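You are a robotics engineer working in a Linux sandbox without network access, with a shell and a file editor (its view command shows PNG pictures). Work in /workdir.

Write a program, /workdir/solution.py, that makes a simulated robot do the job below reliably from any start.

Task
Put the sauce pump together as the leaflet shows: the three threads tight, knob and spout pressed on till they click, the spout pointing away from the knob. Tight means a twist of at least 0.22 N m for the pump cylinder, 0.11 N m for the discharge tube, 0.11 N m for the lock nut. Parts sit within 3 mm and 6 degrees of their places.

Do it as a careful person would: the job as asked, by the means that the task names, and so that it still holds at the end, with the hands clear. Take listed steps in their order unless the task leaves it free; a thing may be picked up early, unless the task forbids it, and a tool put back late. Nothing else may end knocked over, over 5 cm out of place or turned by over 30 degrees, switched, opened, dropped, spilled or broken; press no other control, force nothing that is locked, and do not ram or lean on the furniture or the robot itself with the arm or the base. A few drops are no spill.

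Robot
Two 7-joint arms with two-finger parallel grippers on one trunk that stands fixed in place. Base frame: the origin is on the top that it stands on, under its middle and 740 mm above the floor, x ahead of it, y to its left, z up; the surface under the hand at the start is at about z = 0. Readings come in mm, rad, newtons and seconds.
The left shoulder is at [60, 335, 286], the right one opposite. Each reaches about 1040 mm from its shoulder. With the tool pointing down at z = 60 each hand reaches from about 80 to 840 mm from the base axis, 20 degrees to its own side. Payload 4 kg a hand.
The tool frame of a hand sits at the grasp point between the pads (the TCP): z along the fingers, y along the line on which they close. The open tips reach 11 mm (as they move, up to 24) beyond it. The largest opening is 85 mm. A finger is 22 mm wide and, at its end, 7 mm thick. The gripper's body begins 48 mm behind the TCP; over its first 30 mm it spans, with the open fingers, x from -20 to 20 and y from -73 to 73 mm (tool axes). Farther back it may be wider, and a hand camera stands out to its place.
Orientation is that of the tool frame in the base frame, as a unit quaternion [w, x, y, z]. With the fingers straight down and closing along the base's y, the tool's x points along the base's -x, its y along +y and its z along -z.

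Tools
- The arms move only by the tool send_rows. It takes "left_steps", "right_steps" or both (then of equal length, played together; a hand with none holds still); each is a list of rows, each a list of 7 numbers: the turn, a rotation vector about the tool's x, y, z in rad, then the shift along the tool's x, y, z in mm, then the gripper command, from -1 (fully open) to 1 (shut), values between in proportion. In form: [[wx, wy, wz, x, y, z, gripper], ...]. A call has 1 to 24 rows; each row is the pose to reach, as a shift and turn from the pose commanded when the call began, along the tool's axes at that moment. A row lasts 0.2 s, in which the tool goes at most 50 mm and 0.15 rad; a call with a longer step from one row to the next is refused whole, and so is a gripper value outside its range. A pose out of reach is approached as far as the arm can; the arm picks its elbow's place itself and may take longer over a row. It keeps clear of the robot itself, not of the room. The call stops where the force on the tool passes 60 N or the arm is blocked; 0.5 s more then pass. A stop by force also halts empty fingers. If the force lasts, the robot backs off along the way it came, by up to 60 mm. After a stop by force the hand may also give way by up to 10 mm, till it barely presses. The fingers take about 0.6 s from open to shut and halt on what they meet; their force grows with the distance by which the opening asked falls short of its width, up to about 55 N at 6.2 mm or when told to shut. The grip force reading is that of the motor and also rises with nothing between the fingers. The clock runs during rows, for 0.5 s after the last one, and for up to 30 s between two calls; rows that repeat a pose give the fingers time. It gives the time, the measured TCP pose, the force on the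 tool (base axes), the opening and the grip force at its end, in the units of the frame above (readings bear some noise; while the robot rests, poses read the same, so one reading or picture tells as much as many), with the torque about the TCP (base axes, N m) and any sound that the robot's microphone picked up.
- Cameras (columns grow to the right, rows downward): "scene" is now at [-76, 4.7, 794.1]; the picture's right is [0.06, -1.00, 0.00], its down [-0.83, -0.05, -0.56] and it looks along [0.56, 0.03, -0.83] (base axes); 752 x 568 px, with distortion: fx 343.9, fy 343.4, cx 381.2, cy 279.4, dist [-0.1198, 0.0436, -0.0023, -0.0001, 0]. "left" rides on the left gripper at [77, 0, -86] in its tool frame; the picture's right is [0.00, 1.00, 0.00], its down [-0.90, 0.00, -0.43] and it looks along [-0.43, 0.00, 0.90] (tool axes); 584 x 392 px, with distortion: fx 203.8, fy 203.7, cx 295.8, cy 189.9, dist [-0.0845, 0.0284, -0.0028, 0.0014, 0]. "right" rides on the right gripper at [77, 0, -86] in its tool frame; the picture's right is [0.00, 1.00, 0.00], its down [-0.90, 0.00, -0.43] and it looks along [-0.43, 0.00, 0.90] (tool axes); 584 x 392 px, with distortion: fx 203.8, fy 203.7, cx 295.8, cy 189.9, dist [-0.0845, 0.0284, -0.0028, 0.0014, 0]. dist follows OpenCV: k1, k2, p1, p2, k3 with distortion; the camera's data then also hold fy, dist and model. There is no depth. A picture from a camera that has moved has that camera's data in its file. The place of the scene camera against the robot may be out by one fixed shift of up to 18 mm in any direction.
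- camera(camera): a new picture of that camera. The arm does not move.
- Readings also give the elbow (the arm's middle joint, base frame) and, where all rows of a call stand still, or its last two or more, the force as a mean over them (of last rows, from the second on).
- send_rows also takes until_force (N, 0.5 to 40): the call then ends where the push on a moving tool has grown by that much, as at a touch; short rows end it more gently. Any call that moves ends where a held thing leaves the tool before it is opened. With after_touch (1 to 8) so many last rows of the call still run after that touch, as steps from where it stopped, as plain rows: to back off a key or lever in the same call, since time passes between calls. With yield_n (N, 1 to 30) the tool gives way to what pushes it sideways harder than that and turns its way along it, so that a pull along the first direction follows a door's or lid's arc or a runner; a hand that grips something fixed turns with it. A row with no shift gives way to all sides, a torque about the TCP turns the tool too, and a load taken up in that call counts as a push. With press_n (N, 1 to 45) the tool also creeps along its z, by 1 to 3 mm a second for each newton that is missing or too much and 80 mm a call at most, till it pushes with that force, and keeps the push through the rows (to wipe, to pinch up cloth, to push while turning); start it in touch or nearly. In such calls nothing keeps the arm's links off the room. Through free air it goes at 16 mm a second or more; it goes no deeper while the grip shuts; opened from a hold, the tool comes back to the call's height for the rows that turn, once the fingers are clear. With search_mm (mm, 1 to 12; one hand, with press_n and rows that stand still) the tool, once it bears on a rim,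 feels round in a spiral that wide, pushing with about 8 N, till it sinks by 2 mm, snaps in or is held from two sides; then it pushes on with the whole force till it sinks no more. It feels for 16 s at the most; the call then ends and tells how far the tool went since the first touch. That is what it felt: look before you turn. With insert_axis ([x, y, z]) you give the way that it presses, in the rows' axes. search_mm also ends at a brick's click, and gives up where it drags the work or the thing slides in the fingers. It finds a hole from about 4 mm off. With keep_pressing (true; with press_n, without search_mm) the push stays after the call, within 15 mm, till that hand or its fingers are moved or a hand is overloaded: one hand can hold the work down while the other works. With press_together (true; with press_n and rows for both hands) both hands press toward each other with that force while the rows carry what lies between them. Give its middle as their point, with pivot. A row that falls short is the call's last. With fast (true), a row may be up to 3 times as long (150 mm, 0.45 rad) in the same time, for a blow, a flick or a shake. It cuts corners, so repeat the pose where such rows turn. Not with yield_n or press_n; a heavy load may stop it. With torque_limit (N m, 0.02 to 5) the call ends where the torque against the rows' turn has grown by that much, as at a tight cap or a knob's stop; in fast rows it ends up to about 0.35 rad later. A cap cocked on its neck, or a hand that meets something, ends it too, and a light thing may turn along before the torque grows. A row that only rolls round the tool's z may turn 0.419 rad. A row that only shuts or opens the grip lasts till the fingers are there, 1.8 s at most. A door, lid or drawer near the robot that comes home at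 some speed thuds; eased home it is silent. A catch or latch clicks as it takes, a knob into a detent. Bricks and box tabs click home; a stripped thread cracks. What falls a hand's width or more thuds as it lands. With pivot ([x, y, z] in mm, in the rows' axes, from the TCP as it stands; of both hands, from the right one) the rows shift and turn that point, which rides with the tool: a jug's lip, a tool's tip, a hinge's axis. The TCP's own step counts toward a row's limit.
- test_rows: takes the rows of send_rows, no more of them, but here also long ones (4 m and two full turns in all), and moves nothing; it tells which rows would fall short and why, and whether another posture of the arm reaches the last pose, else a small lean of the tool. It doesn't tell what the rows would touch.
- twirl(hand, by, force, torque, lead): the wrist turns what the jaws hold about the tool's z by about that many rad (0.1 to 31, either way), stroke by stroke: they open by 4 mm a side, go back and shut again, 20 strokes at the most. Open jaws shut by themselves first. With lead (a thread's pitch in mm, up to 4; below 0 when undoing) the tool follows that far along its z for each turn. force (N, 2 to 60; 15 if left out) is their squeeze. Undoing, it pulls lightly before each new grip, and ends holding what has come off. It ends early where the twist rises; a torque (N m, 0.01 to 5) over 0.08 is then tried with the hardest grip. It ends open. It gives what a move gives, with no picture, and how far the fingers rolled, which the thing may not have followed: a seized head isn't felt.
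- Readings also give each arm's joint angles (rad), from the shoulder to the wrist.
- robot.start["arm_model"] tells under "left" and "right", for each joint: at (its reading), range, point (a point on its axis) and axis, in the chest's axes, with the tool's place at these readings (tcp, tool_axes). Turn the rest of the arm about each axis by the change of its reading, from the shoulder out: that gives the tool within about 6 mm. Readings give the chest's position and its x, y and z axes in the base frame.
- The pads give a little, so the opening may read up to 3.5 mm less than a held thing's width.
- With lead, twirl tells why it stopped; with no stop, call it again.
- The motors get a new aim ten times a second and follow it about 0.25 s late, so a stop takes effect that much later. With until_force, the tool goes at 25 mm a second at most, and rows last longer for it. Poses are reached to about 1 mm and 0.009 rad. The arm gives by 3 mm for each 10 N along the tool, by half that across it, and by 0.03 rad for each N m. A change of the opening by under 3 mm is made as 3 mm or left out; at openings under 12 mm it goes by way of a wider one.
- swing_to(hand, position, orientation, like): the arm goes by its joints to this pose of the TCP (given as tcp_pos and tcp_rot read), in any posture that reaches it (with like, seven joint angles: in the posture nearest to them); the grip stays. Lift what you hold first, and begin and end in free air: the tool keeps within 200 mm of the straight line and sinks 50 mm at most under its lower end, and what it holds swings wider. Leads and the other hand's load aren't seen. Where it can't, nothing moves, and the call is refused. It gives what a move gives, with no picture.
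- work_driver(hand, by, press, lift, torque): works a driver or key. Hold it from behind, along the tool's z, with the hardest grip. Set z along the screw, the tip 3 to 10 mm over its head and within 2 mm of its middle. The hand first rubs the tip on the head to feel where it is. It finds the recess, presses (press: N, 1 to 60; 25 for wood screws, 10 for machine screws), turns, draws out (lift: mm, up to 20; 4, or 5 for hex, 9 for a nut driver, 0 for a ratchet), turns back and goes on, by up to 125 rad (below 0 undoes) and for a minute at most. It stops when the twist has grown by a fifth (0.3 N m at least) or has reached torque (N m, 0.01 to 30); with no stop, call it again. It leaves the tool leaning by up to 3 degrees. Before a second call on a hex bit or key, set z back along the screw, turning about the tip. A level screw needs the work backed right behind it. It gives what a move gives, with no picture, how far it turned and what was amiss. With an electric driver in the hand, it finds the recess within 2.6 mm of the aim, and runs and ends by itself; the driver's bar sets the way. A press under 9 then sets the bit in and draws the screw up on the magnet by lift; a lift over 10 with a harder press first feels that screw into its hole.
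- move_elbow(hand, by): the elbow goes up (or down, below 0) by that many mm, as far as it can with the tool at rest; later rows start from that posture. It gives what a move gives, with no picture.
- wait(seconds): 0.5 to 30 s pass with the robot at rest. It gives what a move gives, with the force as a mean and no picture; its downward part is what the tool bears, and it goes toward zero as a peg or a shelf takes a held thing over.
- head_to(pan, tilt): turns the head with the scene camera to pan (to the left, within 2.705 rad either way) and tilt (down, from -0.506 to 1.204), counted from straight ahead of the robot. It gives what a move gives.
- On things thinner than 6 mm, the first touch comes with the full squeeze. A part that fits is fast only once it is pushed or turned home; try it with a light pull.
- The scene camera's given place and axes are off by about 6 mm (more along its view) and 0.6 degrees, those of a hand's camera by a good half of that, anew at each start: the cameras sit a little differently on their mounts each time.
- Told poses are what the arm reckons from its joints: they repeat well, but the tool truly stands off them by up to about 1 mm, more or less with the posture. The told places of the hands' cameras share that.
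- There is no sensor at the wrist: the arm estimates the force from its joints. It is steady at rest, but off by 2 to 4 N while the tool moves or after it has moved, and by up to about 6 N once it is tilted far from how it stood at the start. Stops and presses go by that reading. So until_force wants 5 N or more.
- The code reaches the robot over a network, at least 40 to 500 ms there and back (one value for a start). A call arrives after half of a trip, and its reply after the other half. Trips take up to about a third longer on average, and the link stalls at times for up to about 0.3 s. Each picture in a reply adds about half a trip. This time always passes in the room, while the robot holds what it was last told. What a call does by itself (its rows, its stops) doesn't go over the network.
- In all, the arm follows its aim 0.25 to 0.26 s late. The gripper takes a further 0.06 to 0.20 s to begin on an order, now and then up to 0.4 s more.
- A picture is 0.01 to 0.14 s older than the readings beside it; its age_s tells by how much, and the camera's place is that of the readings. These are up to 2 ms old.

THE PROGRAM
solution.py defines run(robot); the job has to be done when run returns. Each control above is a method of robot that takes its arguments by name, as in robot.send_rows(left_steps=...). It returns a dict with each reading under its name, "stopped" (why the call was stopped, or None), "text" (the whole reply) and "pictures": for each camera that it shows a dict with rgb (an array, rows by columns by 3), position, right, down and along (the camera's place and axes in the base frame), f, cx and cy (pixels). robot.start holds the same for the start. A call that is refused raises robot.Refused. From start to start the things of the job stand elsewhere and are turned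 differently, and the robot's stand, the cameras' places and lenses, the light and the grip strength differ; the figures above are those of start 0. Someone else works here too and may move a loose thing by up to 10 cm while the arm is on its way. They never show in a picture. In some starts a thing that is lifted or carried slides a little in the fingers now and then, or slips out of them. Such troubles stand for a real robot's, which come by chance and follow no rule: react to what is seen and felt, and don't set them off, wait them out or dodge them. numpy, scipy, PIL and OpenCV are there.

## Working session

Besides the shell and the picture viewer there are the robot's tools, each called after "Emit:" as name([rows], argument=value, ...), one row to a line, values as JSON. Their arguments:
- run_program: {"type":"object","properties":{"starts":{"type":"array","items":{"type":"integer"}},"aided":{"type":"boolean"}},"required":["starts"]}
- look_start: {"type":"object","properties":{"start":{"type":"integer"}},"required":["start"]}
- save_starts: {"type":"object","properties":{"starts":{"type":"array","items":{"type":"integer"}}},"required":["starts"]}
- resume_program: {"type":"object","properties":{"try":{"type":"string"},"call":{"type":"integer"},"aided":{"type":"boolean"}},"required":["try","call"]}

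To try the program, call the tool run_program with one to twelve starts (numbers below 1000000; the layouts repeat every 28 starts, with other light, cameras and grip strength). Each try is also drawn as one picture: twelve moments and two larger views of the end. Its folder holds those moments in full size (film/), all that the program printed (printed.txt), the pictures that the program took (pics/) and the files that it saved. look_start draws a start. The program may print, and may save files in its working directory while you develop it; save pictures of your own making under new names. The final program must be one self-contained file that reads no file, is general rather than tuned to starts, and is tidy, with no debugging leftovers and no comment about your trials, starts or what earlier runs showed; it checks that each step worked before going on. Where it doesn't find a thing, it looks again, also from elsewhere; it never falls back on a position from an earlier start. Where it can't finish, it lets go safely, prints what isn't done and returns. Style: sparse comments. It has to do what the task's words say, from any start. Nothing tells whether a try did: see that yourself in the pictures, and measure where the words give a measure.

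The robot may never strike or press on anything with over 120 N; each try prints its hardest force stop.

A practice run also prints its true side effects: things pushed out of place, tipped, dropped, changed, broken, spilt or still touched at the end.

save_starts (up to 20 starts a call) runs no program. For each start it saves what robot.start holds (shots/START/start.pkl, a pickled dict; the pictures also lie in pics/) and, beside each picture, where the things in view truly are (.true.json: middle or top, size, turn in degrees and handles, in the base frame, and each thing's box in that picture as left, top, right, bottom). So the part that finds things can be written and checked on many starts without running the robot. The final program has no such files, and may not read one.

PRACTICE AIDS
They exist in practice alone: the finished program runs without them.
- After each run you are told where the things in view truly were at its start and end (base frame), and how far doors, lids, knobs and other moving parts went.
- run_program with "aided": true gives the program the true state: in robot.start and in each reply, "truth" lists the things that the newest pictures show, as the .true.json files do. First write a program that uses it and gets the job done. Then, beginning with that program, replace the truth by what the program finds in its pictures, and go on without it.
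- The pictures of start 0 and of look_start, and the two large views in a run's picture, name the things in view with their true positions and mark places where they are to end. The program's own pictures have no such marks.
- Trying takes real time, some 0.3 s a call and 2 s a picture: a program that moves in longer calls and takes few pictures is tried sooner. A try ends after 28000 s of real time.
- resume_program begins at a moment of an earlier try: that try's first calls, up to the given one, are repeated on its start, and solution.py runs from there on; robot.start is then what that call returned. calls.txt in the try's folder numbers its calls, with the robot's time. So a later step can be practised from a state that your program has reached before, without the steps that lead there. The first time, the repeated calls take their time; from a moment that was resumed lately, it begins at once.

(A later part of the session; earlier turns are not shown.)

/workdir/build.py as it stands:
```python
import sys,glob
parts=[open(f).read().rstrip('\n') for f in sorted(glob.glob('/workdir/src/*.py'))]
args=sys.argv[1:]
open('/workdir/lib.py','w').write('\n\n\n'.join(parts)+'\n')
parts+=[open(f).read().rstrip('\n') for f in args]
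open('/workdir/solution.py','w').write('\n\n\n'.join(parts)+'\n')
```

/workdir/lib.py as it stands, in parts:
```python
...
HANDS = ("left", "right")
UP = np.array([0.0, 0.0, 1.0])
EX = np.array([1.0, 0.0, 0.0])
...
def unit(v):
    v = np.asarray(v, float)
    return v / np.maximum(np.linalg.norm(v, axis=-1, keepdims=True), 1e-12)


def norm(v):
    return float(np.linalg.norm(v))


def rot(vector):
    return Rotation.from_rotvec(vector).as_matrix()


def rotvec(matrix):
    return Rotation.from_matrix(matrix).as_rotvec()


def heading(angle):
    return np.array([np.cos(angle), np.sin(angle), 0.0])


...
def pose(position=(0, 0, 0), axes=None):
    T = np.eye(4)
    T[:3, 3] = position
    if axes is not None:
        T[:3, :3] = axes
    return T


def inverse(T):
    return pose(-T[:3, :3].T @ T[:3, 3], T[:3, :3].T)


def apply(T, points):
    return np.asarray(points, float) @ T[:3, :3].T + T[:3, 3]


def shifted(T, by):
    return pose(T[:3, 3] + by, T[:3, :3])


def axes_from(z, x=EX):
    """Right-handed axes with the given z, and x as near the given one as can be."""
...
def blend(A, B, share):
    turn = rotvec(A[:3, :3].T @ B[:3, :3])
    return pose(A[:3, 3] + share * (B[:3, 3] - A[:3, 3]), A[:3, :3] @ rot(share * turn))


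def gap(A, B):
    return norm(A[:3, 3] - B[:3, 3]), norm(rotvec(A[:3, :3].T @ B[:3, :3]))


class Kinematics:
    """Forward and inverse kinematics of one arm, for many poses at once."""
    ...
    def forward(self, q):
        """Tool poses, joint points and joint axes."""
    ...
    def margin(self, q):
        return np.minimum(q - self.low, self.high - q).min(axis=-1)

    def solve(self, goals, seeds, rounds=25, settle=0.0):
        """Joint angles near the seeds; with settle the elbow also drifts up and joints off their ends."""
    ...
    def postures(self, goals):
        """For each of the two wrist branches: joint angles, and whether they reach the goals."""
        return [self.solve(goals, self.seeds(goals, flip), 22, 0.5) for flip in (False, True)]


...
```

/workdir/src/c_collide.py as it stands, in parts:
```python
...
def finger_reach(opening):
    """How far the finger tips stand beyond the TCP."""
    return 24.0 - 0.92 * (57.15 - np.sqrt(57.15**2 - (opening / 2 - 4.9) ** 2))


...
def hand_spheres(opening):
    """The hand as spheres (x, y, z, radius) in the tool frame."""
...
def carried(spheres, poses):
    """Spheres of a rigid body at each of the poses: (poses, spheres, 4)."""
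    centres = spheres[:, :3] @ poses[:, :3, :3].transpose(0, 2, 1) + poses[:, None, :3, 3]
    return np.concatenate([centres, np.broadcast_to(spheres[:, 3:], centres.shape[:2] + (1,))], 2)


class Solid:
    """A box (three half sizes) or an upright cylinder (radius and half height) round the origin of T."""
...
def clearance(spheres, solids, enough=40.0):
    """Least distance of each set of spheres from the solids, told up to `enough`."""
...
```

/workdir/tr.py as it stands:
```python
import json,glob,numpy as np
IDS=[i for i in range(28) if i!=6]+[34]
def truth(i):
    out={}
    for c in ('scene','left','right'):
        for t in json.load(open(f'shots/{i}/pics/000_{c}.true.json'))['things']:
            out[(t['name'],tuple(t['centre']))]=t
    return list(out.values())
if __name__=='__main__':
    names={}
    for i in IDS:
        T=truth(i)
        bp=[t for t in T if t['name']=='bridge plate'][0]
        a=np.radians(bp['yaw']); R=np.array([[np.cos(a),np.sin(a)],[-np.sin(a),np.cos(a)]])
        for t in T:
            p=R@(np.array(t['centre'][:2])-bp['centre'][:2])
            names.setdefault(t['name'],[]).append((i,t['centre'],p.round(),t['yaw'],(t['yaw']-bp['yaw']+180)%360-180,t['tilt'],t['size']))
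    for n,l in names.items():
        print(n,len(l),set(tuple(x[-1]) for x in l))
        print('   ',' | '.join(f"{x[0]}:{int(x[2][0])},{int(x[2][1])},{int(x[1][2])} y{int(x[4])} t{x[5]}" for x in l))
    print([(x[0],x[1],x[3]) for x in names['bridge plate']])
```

```bash
cd /workdir; head -75 runs/009_start0/printed.txt | cut -c1-220
```

```text
swing left None [0.361 0.005] [-0.01 -0.   -0.02  0.    0.01 -0.   -0.  ] 10.4
real 5.9380974769592285
pred [ 0.65  0.86  0.31  0.72 -0.23  1.58 -2.02] got [ 0.64  0.87  0.31  0.72 -0.23  1.59 -2.02] [ 0.2  0.2 -1.8] real 2.7 sim 3.2
pred [ 0.54 -0.01  0.04  2.07  0.    1.08 -0.49] got [ 0.53 -0.02  0.04  2.08  0.    1.08 -0.49] [0.  0.7 0.4] real 2.2 sim 3.1
pred [ 0.71 -0.02  0.32  2.45 -1.64  0.27  0.99] got [ 0.66 -0.02  0.28  2.44 -1.63  0.27  0.97] [ 0.2  0.1 -0.9] real 2.7 sim 3.0
pred [ 0.38  0.6   0.36  1.55 -0.73  1.66  0.34] got [ 0.4   0.6   0.39  1.55 -0.74  1.66  0.34] [0.3 0.  0.1] real 2.1 sim 2.8
pred [ 1.59  0.5   0.68  1.82  0.52  1.13 -1.06] got [ 1.59  0.5   0.68  1.82  0.52  1.12 -1.06] [ 0.  -0.2 -0.1] real 2.8 sim 3.1
pred [ 0.81  0.38  0.61  1.37 -0.22  1.46 -0.2 ] got [ 0.79  0.38  0.6   1.36 -0.22  1.46 -0.2 ] [ 0.8 -0.1 -0.1] real 1.4 sim 1.9
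pred [ 1.16  0.84  0.97  1.8  -0.84  0.97 -2.18] got [ 1.17  0.86  1.    1.8  -0.86  0.99 -2.17] [ 0.5  1.6 -0.8] real 2.9 sim 4.0
(0, 0, 0) {} -> [ 0.07 -0.07  0.  ] z 69.2 [2.0, -0.7, -1.5] None w 85.2 dt 0.9
(0, 0, 0) {} -> [-0.07  0.07 -0.  ] z 69.2 [1.8, -0.6, -1.3] None w 85.2 dt 0.8
(0.3, 0, 0) {} -> [ 0.   -0.14 -0.  ] z 69.2 [1.9, -0.7, -1.2] None w 85.2 dt 0.9
(0.3, 0, 0) {} -> [ 0.78 -0.49  0.  ] z 69.2 [1.3, -0.6, -1.4] None w 85.2 dt 0.8
(0.3, 0, 0) {} -> [-0.07  0.07 -0.1 ] z 69.3 [1.5, -0.4, -1.2] None w 85.2 dt 0.9
(-0.3, 0, 0) {} -> [0. 0. 0.] z 69.3 [1.6, -0.2, -1.2] None w 85.2 dt 0.8
(-0.3, 0, 0) {} -> [0. 0. 0.] z 69.3 [1.5, -0.1, -1.5] None w 85.2 dt 0.8
(-0.3, 0, 0) {} -> [-0.5   0.35  0.1 ] z 69.2 [0.9, -0.3, -1.1] None w 85.2 dt 0.9
(0, 0.5, 0) {} -> [-0.07 -0.21 -0.1 ] z 69.3 [1.3, -0.1, -0.8] None w 85.2 dt 0.8
(0, 0.5, 0) {} -> [-0.57  0.57 -0.1 ] z 69.4 [1.0, -0.6, -1.1] None w 85.2 dt 0.9
(0, -0.5, 0) {} -> [-0.07 -0.07 -0.  ] z 69.4 [1.2, -0.6, -1.2] None w 85.2 dt 0.8
(0, -0.5, 0) {} -> [ 0.5  -0.64  0.  ] z 69.4 [1.7, -0.4, -0.9] None w 85.2 dt 0.8
(2, 0, 0) {} -> [ 1.48 -0.07  0.01] z 69.4 [1.1, -1.0, -0.4] None w 85.2 dt 0.9
(-2, 0, 0) {} -> [-1.34  0.07 -0.01] z 69.4 [0.3, -0.9, -0.8] None w 85.2 dt 0.9
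(0, 0, 2) {} -> [-0.16 -0.01  2.3 ] z 67.1 [0.1, -0.6, -0.5] None w 85.2 dt 0.8
(0, 0, -2) {} -> [ 0.01  0.01 -2.3 ] z 69.4 [0.1, -0.6, -1.3] None w 85.2 dt 0.9
(0, 0, 0) {} -> [-0.  -0.   0.2] z 69.2 [0.1, -0.6, -1.1] None w 0.0 dt 1.4
(0, 0, 50) {'until_force': 6} -> [ 0.51  0.15 33.1 ] z 36.1 [-1.4, -0.4, 0.6] stopped in row 16 (left hand): the force on the tool changed by as much as was asked; the commanded pose now lies on the row's line, as far al
clock: 50.3
left_tcp_pos: [448.5, 83.8, 36.1]
left_tcp_rot: [-0.002, 0.382, 0.924, 0.003]
left_wrist_force: [-1.4, -0.4, 0.6]
left_torque: [0.16, 0.11, 0.29]
left_grip_width: 0.0
left_gripper_force: 44.4
left_joint angles: [1.14, 0.911, 0.939, 1.82, -0.92, 0.923, -2.126]
left_elbow: [207.0, 28.2, 539.0]
right_tcp_pos: [503.1, -205.9, 381.2]
right_tcp_rot: [0.0, 0.003, 1.0, 0.0]
right_wrist_force: [0.0, -1.7, 0.1]
right_torque: [0.3, 0.02, 0.09]
right_grip_width: 85.2
right_gripper_force: 0.1
right_joint angles: [-0.253, 0.497, -0.953, 1.162, 0.401, 1.665, 2.538]
right_elbow: [247.9, -387.0, 657.8]
left joints allow a turn about the tool's z of: [6.283, -1.047]
chest position: [-0.1, 0.0, 285.8]
chest axes: [[1.0, 0.0, 0.0], [0.0, 1.0, 0.0], [0.0, 0.0, 1.0]]
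head pan, tilt: [0.056, 0.981]
stopped in row 16 (left hand): the force on the tool changed by as much as was asked; the commanded pose now lies on the row's line, as far along as the tool got
(0, 0, 0) {} -> [-0.28 -0.   -0.  ] z 36.1 [-0.7, -0.6, 0.2] None w 0.0 dt 1.2
(0, 0, 2) {} -> [0. 0. 0.] z 36.1 [-2.3, -0.1, 4.5] None w 0.0 dt 1.1
(0, 0, -2) {} -> [ 0.07 -0.07  0.  ] z 36.1 [-1.2, -1.0, 0.4] None w 0.0 dt 1.0
(0, 0, -2) {} -> [-0.2  -0.06 -1.9 ] z 38.0 [-1.0, -0.5, -0.6] None w 0.0 dt 1.2
(0, 0, -2) {} -> [-0.13  0.29 -2.3 ] z 40.3 [-0.2, -0.4, -1.7] None w 0.0 dt 1.1
(0, 0, -20) {} -> [ -0.21  -0.08 -20.2 ] z 60.5 [-0.9, -1.9, -0.9] None w 0.0 dt 1.0
(0, 0, 0) {} -> [-0.  -0.   0.2] z 60.3 [-1.0, -1.8, -0.9] None w 16.8 dt 1.3
(0, 0, 50) {'until_force': 6} -> [ 0.63 -0.07 24.  ] z 36.3 [0.0, -0.7, -1.0] stopped in row 11 (left hand): the force on the tool changed by as much as was asked; the commanded pose now lies on the row's line, as far al
(0, 0, 0) {} -> [-0.28  0.   -0.  ] z 36.3 [0.4, -0.7, -1.2] None w 16.8 dt 1.3
(0, 0, 2) {} -> [0.07 0.07 0.  ] z 36.3 [-0.5, -0.1, 3.2] None w 16.8 dt 1.1
(0, 0, -2) {} -> [ 0.07 -0.07  0.  ] z 36.3 [0.3, -0.9, -0.9] None w 16.8 dt 1.0
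(0, 0, -2) {} -> [-0.2  -0.06 -2.2 ] z 38.5 [0.6, -0.6, -2.0] None w 16.8 dt 1.1
(0, 0, -2) {} -> [ 0.08  0.36 -1.8 ] z 40.3 [0.9, -0.2, -2.0] None w 16.8 dt 1.0
(0, 0, -20) {} -> [ -0.15  -0.15 -19.7 ] z 60.0 [-1.2, -1.0, -0.5] None w 16.8 dt 1.1
(0, 0, 0) {} -> [ 0.07  0.07 -0.1 ] z 60.1 [-1.2, -1.2, -0.6] None w 34.1 dt 1.0
(0, 0, 50) {'until_force': 6} -> [ 0.27  0.42 24.8 ] z 35.3 [0.0, -0.2, 0.4] stopped in row 12 (left hand): the force on the tool changed by as much as was asked; the commanded pose now lies on the row's line, as far alo
(0, 0, 0) {} -> [-0.57 -0.71  0.1 ] z 35.2 [-0.1, -0.9, -0.3] None w 34.1 dt 1.2
(0, 0, 2) {} -> [0.07 0.21 0.1 ] z 35.1 [-1.2, -0.3, 3.9] None w 34.1 dt 1.1
(0, 0, -2) {} -> [ 0.14 -0.   -0.1 ] z 35.2 [-0.1, -0.3, 0.1] None w 34.1 dt 1.0
(0, 0, -2) {} -> [-0.13 -0.28 -2.6 ] z 37.8 [0.9, -0.8, -1.5] None w 34.1 dt 1.1
(0, 0, -2) {} -> [ 0.15  0.29 -2.  ] z 39.8 [1.3, -2.0, -1.6] None w 34.1 dt 1.0
(0, 0, -20) {} -> [  0.28  -0.01 -19.3 ] z 59.1 [-0.6, -0.8, -1.8] None w 34.1 dt 1.0
(0, 0, 0) {} -> [-0.07  0.07 -0.2 ] z 59.3 [-0.5, -0.5, -1.7] None w 55.9 dt 1.3
(0, 0, 50) {'until_force': 6} -> [-0.66  0.2  27.1 ] z 32.2 [0.9, -0.2, 0.1] stopped in row 13 (left hand): the force on the tool changed by as much as was asked; the commanded pose now lies on the row's line, as far alo
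(0, 0, 0) {} -> [-0.28 -0.28 -0.  ] z 32.2 [0.9, -0.4, -0.3] None w 55.9 dt 1.2
(0, 0, 2) {} -> [-0.    0.14  0.2 ] z 32.0 [0.0, 0.3, 3.6] None w 55.9 dt 1.1
```

```bash
cd /workdir; sed -i 's/return 24.0 - 0.92/return 24.3 - 0.92/' src/c_collide.py
cat > src/d_arm.py <<'E'
FULLY_OPEN = 85.0
NO_LOAD = np.zeros((0, 4))


class Trouble(Exception):
    """A step did not go as planned."""


def steps_along(path, shift=45.0, turn=0.14):
    """Poses along a path, as few as the limits of a row allow."""
    cost = [0.0]
    for a, b in zip(path, path[1:]):
        far, turned = gap(a, b)
        cost.append(cost[-1] + max(far / shift, turned / turn, 1e-6))
    marks = np.linspace(0, cost[-1], int(np.ceil(cost[-1])) + 1)[1:]
    at = np.interp(marks, cost, np.arange(len(path)))
    index = np.minimum(at.astype(int), len(path) - 2)
    return [blend(path[i], path[i + 1], a - i) for i, a in zip(index, at)]


class Arm:
    def __init__(self, rig, name):
        start = rig.robot.start
        self.rig, self.robot, self.name = rig, rig.robot, name
        self.kin = Kinematics(start["arm_model"][name], pose(start["chest position"], np.array(start["chest axes"]).T))
        self.aim = self.T
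        self.opening = FULLY_OPEN
        self.load = NO_LOAD
        self.mount = inverse(self.T) @ told_place(start["pictures"][name])
        self.correction = np.eye(4)

    def reading(self, key):
        return np.array(self.rig.state[f"{self.name}_{key}"], float)

    @property
    def T(self):
        return pose(self.reading("tcp_pos"), Rotation.from_quat(np.roll(self.reading("tcp_rot"), -1)).as_matrix())

    @property
    def q(self):
        return self.reading("joint angles")

    @property
    def width(self):
        return float(self.reading("grip_width"))

    @property
    def force(self):
        return self.reading("wrist_force")

    def command(self, tool, **arguments):
        reply = self.rig.state = getattr(self.robot, tool)(**arguments)
        self.rig.heard += sounds(reply)
        return reply

    def send(self, goals, **options):
        """Plays the goals as rows; tells why it stopped, if it did."""
        grip = float(np.clip(1 - self.opening / 42.6, -1, 1))
        for first in range(0, len(goals), 24):
            steps = inverse(self.aim) @ np.array(goals[first:first + 24])
            rows = [[*map(float, rotvec(s[:3, :3])), *map(float, s[:3, 3]), grip] for s in steps]
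            stopped = self.command("send_rows", **{f"{self.name}_steps": rows}, **options)["stopped"]
            self.aim = self.T if stopped or "press_n" in options else self.aim @ steps[-1]
            if stopped:
                return stopped
        return None

    def move(self, *goals, shift=45.0, turn=0.14, **options):
        return self.send(steps_along([self.aim, *goals], shift, turn), **options)

    def grip(self, opening, rows=1):
        self.opening = opening
        return self.send([self.aim] * rows)

    def aimed_at(self, goal):
        """The pose to command so that the tool, lagging as it does now, comes to the goal."""
        return goal @ inverse(self.T) @ self.aim

    def settle(self, goal, within=0.35, tries=3):
        for _ in range(tries):
            far, turned = gap(self.T, goal)
            if far < within and turned < 0.006:
                break
            self.move(self.aimed_at(blend(self.T, goal, 0.85)))

    def links(self, q):
        _, points, _ = self.kin.forward(q)
        shares = np.linspace(0, 1, 6)[:, None]
        centres = np.concatenate([points[:, None, a] + shares * (points[:, None, b] - points[:, None, a])
                                  for a, b in ((2, 3), (3, 5))], 1)
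        return np.concatenate([centres, np.full(centres.shape[:2] + (1,), 60.0)], 2)

    def body(self):
        return np.vstack([hand_spheres(max(self.opening, self.width)), self.load])

    def follow(self, path, q):
        """The joint angles that the controller will take along the path, or None if it falls short."""
        taken = []
        for goal in path:
            q, reached = self.kin.solve(goal[None], q, 3)
            if self.kin.margin(q)[0] < 0.03 and (taken or not reached[0]):
                return None
            taken.append(q[0])
        return np.array(taken) if reached[0] else None

    def raised(self, T, height):
        """The pose lifted to a height, drawn in where the arm would be too short."""
        T = shifted(T, UP * max(0.0, height - T[2, 3]))
        way = apply(T, [0, 0, -310]) - self.kin.points[1]
        room = np.sqrt(max(715.0**2 - way[2] ** 2, 1.0))
        return shifted(T, -unit(way * (1, 1, 0)) * max(0.0, norm(way[:2]) - room))

    def routes(self, goal):
        start = self.T
        yield [start, goal]
        floor = max(start[2, 3], goal[2, 3])
        for height in [floor + 40] + [h for h in (190, 250, 320, 400) if h > floor + 60]:
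            a, b = self.raised(start, height), self.raised(goal, height)
            yield [start, a, b, goal]
            here = self.kin.solve(a[None], self.q)[0][0]
            for there, reached in self.kin.postures(b[None]):
                if reached[0]:
                    yield [start, a, *self.kin.forward(np.linspace(here, there[0], 14)[1:-1])[0], b, goal]

    def route(self, goal, solids, onward, margin):
        body = self.body()
        ends = clearance(carried(body, np.array([self.T, goal])), solids)
        for way in self.routes(goal):
            path = np.array(steps_along(way, 12.0, 0.07))
            to_end = np.array([[gap(T, end)[0] for end in (self.T, goal)] for T in path])
            needed = np.minimum(margin, (ends - 1.5 + 0.1 * to_end).min(axis=1))
            if (clearance(carried(body, path), solids) < needed).any():
                continue
            q = self.follow(steps_along(way + list(onward), 30.0, 0.12), self.q)
            if q is not None and clearance(self.links(q), solids).min() > 5:
                return way
        return None

    def lift_elbow(self, tolerated):
        best, reached = self.kin.solve(self.T[None], self.q, 40, 0.5)
        rise = self.kin.forward(best)[1][0, 3, 2] - self.reading("elbow")[2]
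        if reached[0] and rise > tolerated:
            self.command("move_elbow", hand=self.name, by=float(rise))
            self.aim = self.T

    def swing(self, goal, solids):
        """Changes posture high above the work."""
        for height in (380, 450):
            a, b = self.raised(self.T, height), self.raised(goal, height)
            way = self.route(a, solids, (), 10.0)
            for there, reached in self.kin.postures(b[None]) if way else ():
                if reached[0]:
                    self.move(*way[1:])
                    turn = np.roll(Rotation.from_matrix(b[:3, :3]).as_quat(), 1)
                    try:
                        self.command("swing_to", hand=self.name, position=b[:3, 3].tolist(),
                                     orientation=turn.tolist(), like=there[0].tolist())
                    except self.robot.Refused:
                        way = [a, a]
                        continue
                    self.aim = self.T
                    return

    def travel(self, goal, solids, onward=(), margin=14.0):
        """Goes to the goal clear of the solids, in a posture from which the onward poses can be reached too."""
        self.lift_elbow(45.0)
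        for remedy in (lambda: self.lift_elbow(4.0), lambda: self.swing(goal, solids), None):
            way = self.route(goal, solids, onward, margin)
            if way:
                self.aim = self.T
                stopped = self.move(*way[1:])
                far, turned = gap(self.T, goal)
                if not stopped and far < 6 and turned < 0.05:
                    return
            if remedy:
                remedy()
        raise Trouble(f"the {self.name} arm found no way to {goal[:3, 3].round()}")

    def camera_pose(self, eye, towards, down):
        """The tool pose that puts the camera at `eye`, looking at a point."""
        along = unit(towards - eye)
        return pose(eye, axes_from(along, np.cross(down, along))) @ inverse(self.mount)

    def picture(self):
        return View(self.robot.camera(camera=self.name)["pictures"][self.name], self)


def told_place(picture):
    return pose(picture["position"], axes_from(picture["along"], picture["right"]))


def sounds(reply):
    return [line for line in reply["text"].splitlines() if re.search(r"sound|heard|click|thud|crack", line)]
E
cat > exp/e4.py <<'E'
import pickle,time
class View:
    def __init__(s,p,arm=None):
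        s.p=dict(p); s.hand=arm and arm.name; s.width=arm and arm.width; s.tool=arm and arm.T
class Rig:
    def __init__(s,robot):
        s.robot=robot; s.state=robot.start; s.heard=[]; s.arms={h:Arm(s,h) for h in HANDS}
def proj(p,P):
    d=np.asarray(P,float)-p['position']; x=d@p['right']; y=d@p['down']; z=np.maximum(d@p['along'],1e-3)
    x=x/z;y=y/z;k1,k2,p1,p2,k3=p['dist'];r=x*x+y*y;s=1+r*(k1+k2*r)
    return np.stack([p['f']*(x*s+2*p1*x*y+p2*(r+2*x*x))+p['cx'],p['fy']*(y*s+p1*(r+2*y*y)+2*p2*x*y)+p['cy']],-1)
def run(robot):
    t0=time.time()
    rig=Rig(robot); L,R=rig.arms['left'],rig.arms['right']
    p=robot.start['pictures']['scene']
    X,Y=np.meshgrid(np.arange(0,1100,3.),np.arange(-600,600,3.),indexing='ij'); P=np.stack([X,Y,X*0+12],-1)
    uv=proj(p,P).astype(np.float32); im=cv2.remap(p['rgb'],uv[...,0],uv[...,1],cv2.INTER_LINEAR); hsv=cv2.cvtColor(im,cv2.COLOR_RGB2HSV)
    m=np.uint8((hsv[...,0]>17)&(hsv[...,0]<36)&(hsv[...,1]>120)&(hsv[...,2]>50)); m=cv2.morphologyEx(m,cv2.MORPH_OPEN,np.ones((3,3)))
    n,lab,st,_=cv2.connectedComponentsWithStats(m); k=1+np.argmax(st[1:,4])
    c,sz,a=cv2.minAreaRect(P[lab==k][:,:2].astype(np.float32)); a=(a+(90 if sz[0]<sz[1] else 0))%180; print(c,sz,a)
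    B=pose((*c,0),rot(UP*np.radians(a)))@pose((0,41,0))
    U,V=B[:3,0],B[:3,1]
    S=[Solid(pose((500,0,-50)),(2000,2000,50)),Solid(B@pose((0,-40,90)),(400,200,93)),Solid(B@pose((0,330,135)),(360,110,135))]
    shots=[]
    def look(arm,u,v,z,lean,yaw=0):
        eye=apply(B,(u,v,z)); dn=rot(UP*yaw)@-V
        for back in (0,30,60,90,120):
            e=eye+unit((arm.kin.points[1]-eye)*(1,1,0))*back
            G=arm.camera_pose(e,e-UP+dn*np.tan(lean),dn); (q,ok),_=arm.kin.postures(G[None])
            if ok[0] and arm.kin.margin(q)[0]>.1: break
        try: arm.travel(G,S)
        except Trouble as e: print(e); return
        v_=arm.picture(); shots.append(v_.__dict__); print(arm.name,u,v,back,rig.state['clock'],round(time.time()-t0),arm.q.round(1))
    R.move(shifted(R.T,UP*(360-R.T[2,3])))
    R.travel(pose((420,-520,380),axes_from(-UP,-EX)),S)
    look(L,60,60,400,-.15,np.pi)
    for u,v in ((220,0),(220,-150),(40,-150),(40,0),(-130,0)): look(L,u,v,305,.1,np.pi)
    L.travel(pose((300,450,350),axes_from(-UP,-EX)),S)
    for u,v in ((-150,50),(-320,50),(-320,-90),(-150,-90)): look(R,u,v,305,.25)
    pickle.dump(dict(B=B,shots=shots,mount={h:a.mount for h,a in rig.arms.items()}),open('shots.pkl','wb'))
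E
python3 build.py exp/e4.py
```

```text
(no output)
```

Emit:
run_program(starts=[9,10,13])

```text
start 9: the program ran to its end; ended at 48 s after 24 calls; force stops 0; side effects: none; picture: runs/010_start9/film.png
truly, at the start (base frame, mm): large valve ball middle [569.0, -167.0, 20.0], turned 147.0 degrees; small valve ball middle [376.0, 58.0, 19.0], turned 42.0 degrees; cylinder seal middle [651.0, -99.0, 23.0], turned 135.0 degrees; plunger middle [717.0, -404.0, 10.0], turned 44.0 degrees; bridge plate middle [435.0, 159.0, 24.0], turned 135.0 degrees; guide bush middle [618.0, -185.0, 20.0], turned -78.0 degrees; gauging collar middle [752.0, -179.0, 22.0], turned 135.0 degrees; gauging collar middle [706.0, -225.0, 22.0], turned 135.0 degrees; return spring middle [438.0, -145.0, 37.0], turned 47.0 degrees; spring washer middle [516.0, 36.0, 24.0], turned 135.0 degrees; pump cylinder middle [575.0, -235.0, 33.0], turned 71.0 degrees; discharge tube middle [474.0, -182.0, 25.0], turned 82.0 degrees; lock nut middle [539.0, -46.0, 18.0], turned -81.0 degrees; pump knob middle [396.0, -30.0, 28.0], turned -52.0 degrees; pump spout middle [392.0, 88.0, 21.0], turned -37.0 degrees; sauce pump leaflet middle [232.0, -188.0, 133.0], turned 138.0 degrees
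truly, at the end (base frame, mm): large valve ball middle [569.0, -167.0, 20.0], turned 147.0 degrees; small valve ball middle [376.0, 58.0, 19.0], turned 42.0 degrees; cylinder seal middle [651.0, -99.0, 23.0], turned 135.0 degrees; plunger middle [717.0, -404.0, 10.0], turned 44.0 degrees; bridge plate middle [435.0, 159.0, 24.0], turned 135.0 degrees; guide bush middle [618.0, -185.0, 20.0], turned -78.0 degrees; gauging collar middle [752.0, -179.0, 22.0], turned 135.0 degrees; gauging collar middle [706.0, -225.0, 22.0], turned 135.0 degrees; return spring middle [438.0, -145.0, 37.0], turned 47.0 degrees; spring washer middle [516.0, 36.0, 24.0], turned 135.0 degrees; pump cylinder middle [575.0, -235.0, 33.0], turned 71.0 degrees; discharge tube middle [474.0, -182.0, 25.0], turned 82.0 degrees; lock nut middle [539.0, -46.0, 18.0], turned -81.0 degrees; pump knob middle [396.0, -30.0, 28.0], turned -52.0 degrees; pump spout middle [392.0, 88.0, 21.0], turned -37.0 degrees; pump drying board middle [516.0, -49.0, 13.0], turned 135.0 degrees
(515.884765625, -37.279815673828125) (276.3064880371094, 574.2350463867188) 135.29084014892578
left 60 60 0 21.9 19 [ 1.5  0.7  0.5  1.1  0.2  1.5 -1.8]
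left 220 0 0 23.9 21 [ 1.5  0.4  0.5  1.9  0.2  1.  -1.9]
left 220 -150 0 26.1 24 [ 1.2  0.3  0.6  2.   0.2  0.9 -1.6]
left 40 -150 0 28.3 26 [ 1.   0.7  0.5  1.3  0.   1.1 -1.4]
left 40 0 0 30.4 28 [ 1.3  0.7  0.5  1.3  0.   1.2 -1.7]
left -130 0 30 32.7 31 [ 1.   1.1  0.5  0.4 -0.1  1.7 -1.6]
right -150 50 0 41.8 39 [ 0.4  0.8  0.   1.   0.1  1.5 -2.7]
right -320 50 30 44.0 42 [ 0.1  1.   0.1  0.5  0.1  1.8 -2.4]
the right arm found no way to [ 700. -203.  206.]
right -150 -90 60 48.1 46 [ 0.4  1.1  0.   0.4  0.   1.8 -2.8]

start 10: the program ran to its end; ended at 43 s after 23 calls; force stops 0; side effects: none; picture: runs/010_start10/film.png
truly, at the start (base frame, mm): large valve ball middle [545.0, 152.0, 20.0], turned 157.0 degrees; small valve ball middle [554.0, -7.0, 19.0], turned 134.0 degrees; cylinder seal middle [651.0, -28.0, 23.0], turned 135.0 degrees; plunger middle [542.0, 37.0, 96.0], turned -38.0 degrees; bridge plate middle [435.0, 230.0, 24.0], turned 135.0 degrees; guide bush middle [606.0, 90.0, 20.0], turned -107.0 degrees; gauging collar middle [752.0, -108.0, 22.0], turned 135.0 degrees; gauging collar middle [706.0, -154.0, 22.0], turned 135.0 degrees; return spring middle [819.0, -39.0, 8.0], turned -46.0 degrees; spring washer middle [516.0, 106.0, 24.0], turned 135.0 degrees; pump cylinder middle [353.0, 35.0, 33.0], turned 128.0 degrees; discharge tube middle [487.0, -117.0, 25.0], turned -174.0 degrees; lock nut middle [694.0, 16.0, 18.0], turned 10.0 degrees; pump knob middle [188.0, 50.0, 16.0], turned 72.0 degrees; pump spout middle [363.0, 162.0, 21.0], turned 171.0 degrees; sauce pump leaflet middle [371.0, -262.0, 133.0], turned 138.0 degrees
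truly, at the end (base frame, mm): large valve ball middle [545.0, 152.0, 20.0], turned 157.0 degrees; small valve ball middle [554.0, -7.0, 19.0], turned 134.0 degrees; cylinder seal middle [651.0, -28.0, 23.0], turned 135.0 degrees; plunger middle [542.0, 37.0, 96.0], turned -38.0 degrees; bridge plate middle [435.0, 230.0, 24.0], turned 135.0 degrees; guide bush middle [606.0, 90.0, 20.0], turned -107.0 degrees; gauging collar middle [752.0, -108.0, 22.0], turned 135.0 degrees; gauging collar middle [706.0, -154.0, 22.0], turned 135.0 degrees; return spring middle [819.0, -39.0, 8.0], turned -46.0 degrees; spring washer middle [516.0, 106.0, 24.0], turned 135.0 degrees; pump cylinder middle [353.0, 35.0, 33.0], turned 128.0 degrees; discharge tube middle [487.0, -117.0, 25.0], turned -174.0 degrees; lock nut middle [694.0, 16.0, 18.0], turned 10.0 degrees; pump knob middle [188.0, 50.0, 16.0], turned 72.0 degrees; pump spout middle [363.0, 162.0, 21.0], turned 171.0 degrees; pump body middle [484.0, -11.0, 25.0], turned 135.0 degrees
(513.0, 10.499969482421875) (282.1355895996094, 579.1204833984375) 135.0
left 60 60 0 19.9 18 [ 1.1  0.6 -0.1  1.3  0.6  1.5 -2.1]
left 220 0 0 21.6 19 [ 0.9  0.2 -0.2  2.   0.4  1.  -2.1]
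left 220 -150 0 23.5 22 [ 0.6  0.2 -0.   2.1  0.5  0.8 -1.7]
left 40 -150 0 25.5 24 [ 0.7  0.6 -0.   1.5  0.4  1.1 -1.7]
left 40 0 0 27.5 26 [ 0.9  0.6 -0.1  1.5  0.4  1.2 -1.9]
left -130 0 0 29.6 29 [ 0.9  1.1 -0.   0.5  0.4  1.6 -1.7]
the right arm found no way to [ 597. -118.  206.]
right -320 50 30 40.1 38 [ 0.2  1.1  0.1  0.4  0.   1.8 -2.5]
the right arm found no way to [ 699. -165.  206.]
right -150 -90 90 43.3 43 [ 0.5  1.   0.1  0.5 -0.   1.8 -2.8]

start 13: the program ran to its end; ended at 44 s after 23 calls; force stops 0; side effects: none; picture: runs/010_start13/film.png
truly, at the start (base frame, mm): large valve ball middle [612.0, 122.0, 20.0], turned -28.0 degrees; small valve ball middle [528.0, 164.0, 19.0], turned 15.0 degrees; cylinder seal middle [651.0, -28.0, 23.0], turned 135.0 degrees; plunger middle [548.0, -354.0, 11.0], turned -48.0 degrees; bridge plate middle [435.0, 230.0, 24.0], turned 135.0 degrees; guide bush middle [494.0, -147.0, 20.0], turned 92.0 degrees; gauging collar middle [752.0, -108.0, 22.0], turned 135.0 degrees; gauging collar middle [706.0, -154.0, 22.0], turned 135.0 degrees; return spring middle [515.0, 46.0, 37.0], turned 45.0 degrees; spring washer middle [516.0, 106.0, 24.0], turned 135.0 degrees; pump cylinder middle [442.0, -71.0, 32.0], turned 144.0 degrees; discharge tube middle [236.0, 125.0, 23.0], turned -177.0 degrees; lock nut middle [383.0, -40.0, 18.0], turned -21.0 degrees; pump knob middle [382.0, 89.0, 28.0], turned 88.0 degrees; pump spout middle [346.0, 23.0, 19.0], turned 50.0 degrees; sauce pump leaflet middle [258.0, -163.0, 133.0], turned 139.0 degrees
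truly, at the end (base frame, mm): large valve ball middle [612.0, 122.0, 20.0], turned -28.0 degrees; small valve ball middle [528.0, 164.0, 19.0], turned 15.0 degrees; cylinder seal middle [651.0, -28.0, 23.0], turned 135.0 degrees; plunger middle [548.0, -354.0, 11.0], turned -48.0 degrees; bridge plate middle [435.0, 230.0, 24.0], turned 135.0 degrees; guide bush middle [494.0, -147.0, 20.0], turned 92.0 degrees; gauging collar middle [752.0, -108.0, 22.0], turned 135.0 degrees; gauging collar middle [706.0, -154.0, 22.0], turned 135.0 degrees; return spring middle [515.0, 46.0, 37.0], turned 45.0 degrees; spring washer middle [516.0, 106.0, 24.0], turned 135.0 degrees; pump cylinder middle [442.0, -71.0, 32.0], turned 144.0 degrees; discharge tube middle [236.0, 125.0, 23.0], turned -177.0 degrees; lock nut middle [383.0, -40.0, 18.0], turned -21.0 degrees; pump knob middle [382.0, 89.0, 28.0], turned 88.0 degrees; pump spout middle [346.0, 23.0, 19.0], turned 50.0 degrees; pump body middle [484.0, -11.0, 25.0], turned 135.0 degrees
(494.797119140625, 10.52410888671875) (282.5582580566406, 571.017822265625) 134.5692138671875
left 60 60 0 19.8 17 [ 1.3  0.5  0.1  1.4  0.5  1.5 -2. ]
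left 220 0 0 22.1 20 [ 1.2  0.2  0.1  2.1  0.4  1.  -2.1]
left 220 -150 0 24.5 22 [ 0.9  0.2  0.3  2.1  0.4  0.8 -1.6]
left 40 -150 0 26.7 24 [ 0.8  0.6  0.2  1.5  0.3  1.  -1.6]
left 40 0 0 28.8 27 [ 1.1  0.6  0.2  1.5  0.3  1.1 -1.8]
left -130 0 0 31.2 29 [ 1.   1.   0.2  0.6  0.2  1.5 -1.7]
the right arm found no way to [ 577. -119.  206.]
right -320 50 0 38.8 37 [ 0.2  1.1  0.2  0.3 -0.1  1.9 -2.5]
right -320 -90 120 41.4 39 [ 0.3  1.1  0.2  0.3 -0.1  1.9 -2.6]
right -150 -90 60 43.9 42 [ 0.5  1.1  0.2  0.4 -0.1  1.9 -2.8]
```

```bash
cd /workdir; ls -la --time-style=full-iso runs/*/printed.txt runs/*/solution.py | tail -6
```

```text
-rw-r--r-- 1 agent agent   651 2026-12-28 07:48:57.978916821 +0000 runs/010_start10/printed.txt
-rw-r--r-- 1 agent agent 19971 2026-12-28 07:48:14.377442195 +0000 runs/010_start10/solution.py
-rw-r--r-- 1 agent agent   685 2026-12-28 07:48:57.642916807 +0000 runs/010_start13/printed.txt
-rw-r--r-- 1 agent agent 19971 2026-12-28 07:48:14.570308203 +0000 runs/010_start13/solution.py
-rw-r--r-- 1 agent agent   685 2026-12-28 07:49:01.758916980 +0000 runs/010_start9/printed.txt
-rw-r--r-- 1 agent agent 19971 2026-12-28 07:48:14.201995819 +0000 runs/010_start9/solution.py
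```

```bash
cd /workdir; python3 - <<'E'
import json
from tr import *
json.dump({str(i%28):truth(i) for i in IDS},open('truths.json','w'))
s=open('exp/e4.py').read()
s=s.replace("; print(c,sz,a)","").replace("; print(arm.name,u,v,back,rig.state['clock'],round(time.time()-t0),arm.q.round(1))","").replace("print(e); return","return")
s=s.replace("Solid(B@pose((0,-40,90)),(400,200,93))","Solid(B@pose((0,-40,90)),(400,200,85))")
s=s.replace("    pickle.dump(dict(B=B","""    import json,os
    lay=int(os.getcwd().split('start')[-1])%28; TT=json.load(open('/workdir/truths.json'))[str(lay)]
    S=[S[0],Solid(B@pose((0,-44.5,13)),(290,140,13)),Solid(B@pose((0,0,20)),(60,30,20))]
    lf=[t for t in TT if 'leaflet' in t['name']]
    S.append(Solid(pose(lf[0]['centre'],rot(UP*np.radians(lf[0]['yaw']))@rot(EX*-.47)),(215,30,160),10) if lf else Solid(B@pose((0,330,135)),(360,150,135)))
    for t in TT:
        c=np.array(t['centre'])
        if 'leaflet' in t['name'] or 'board' in t['name']: continue
        S.append(Solid(pose(c),(16,85),6) if t['name']=='plunger' and t['tilt']<10 else Solid(pose((c[0],c[1],0)),(max(t['size'])/2,min(62,t['foot_top_z'][1]))))
    ns=len(shots)
    names=('large valve ball','small valve ball','plunger','guide bush','return spring','pump cylinder','discharge tube','lock nut','pump knob','pump spout')
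    todo=[t for t in TT if t['name'] in names]+[dict(name='body',centre=apply(B,(0,0,25)))]
    H=hand_spheres(85)
    for arm in (R,L):
        mine=[t for t in todo if (norm((t['centre']-R.kin.points[1])[:2])<norm((t['centre']-L.kin.points[1])[:2])-60)==(arm is R)]
        for t in sorted(mine,key=lambda t:t['centre'][1]):
            c=np.array(t['centre'],float); c[2]=min(c[2],30); used=[]
            for k in range(2):
                C=[(a,el,d) for a in np.arange(0,6.28,.3927) for el in (1.3,1.0,.75) for d in (135,160,200)]
                G=np.array([arm.camera_pose(c+d*(heading(a)*np.cos(el)+UP*np.sin(el)),c,-UP) for a,el,d in C])
                (q,ok),_=arm.kin.postures(G); ok&=(clearance(carried(H,G),S)>10)&(arm.kin.margin(q)>.15)
                cost=[d+20*np.abs(q[i]-arm.q).max()+(1000 if any(abs(np.cos(a-b))>.6 for b in used) else 0)+40*abs(el-(1.3,.75)[k]) for i,(a,el,d) in enumerate(C)]
                for i in [i for i in np.argsort(cost) if ok[i]][:1]:
                    try: arm.travel(G[i],S)
                    except Trouble: continue
                    used.append(C[i][0]); shots.append(dict(arm.picture().__dict__,tag=t['name']))
        if arm is R: R.travel(pose((420,-520,380),axes_from(-UP,-EX)),S)
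    pickle.dump(dict(ns=ns,truth=TT,B=B""")
open('exp/e4.py','w').write(s)
E
python3 build.py exp/e4.py
```

```text
(no output)
```

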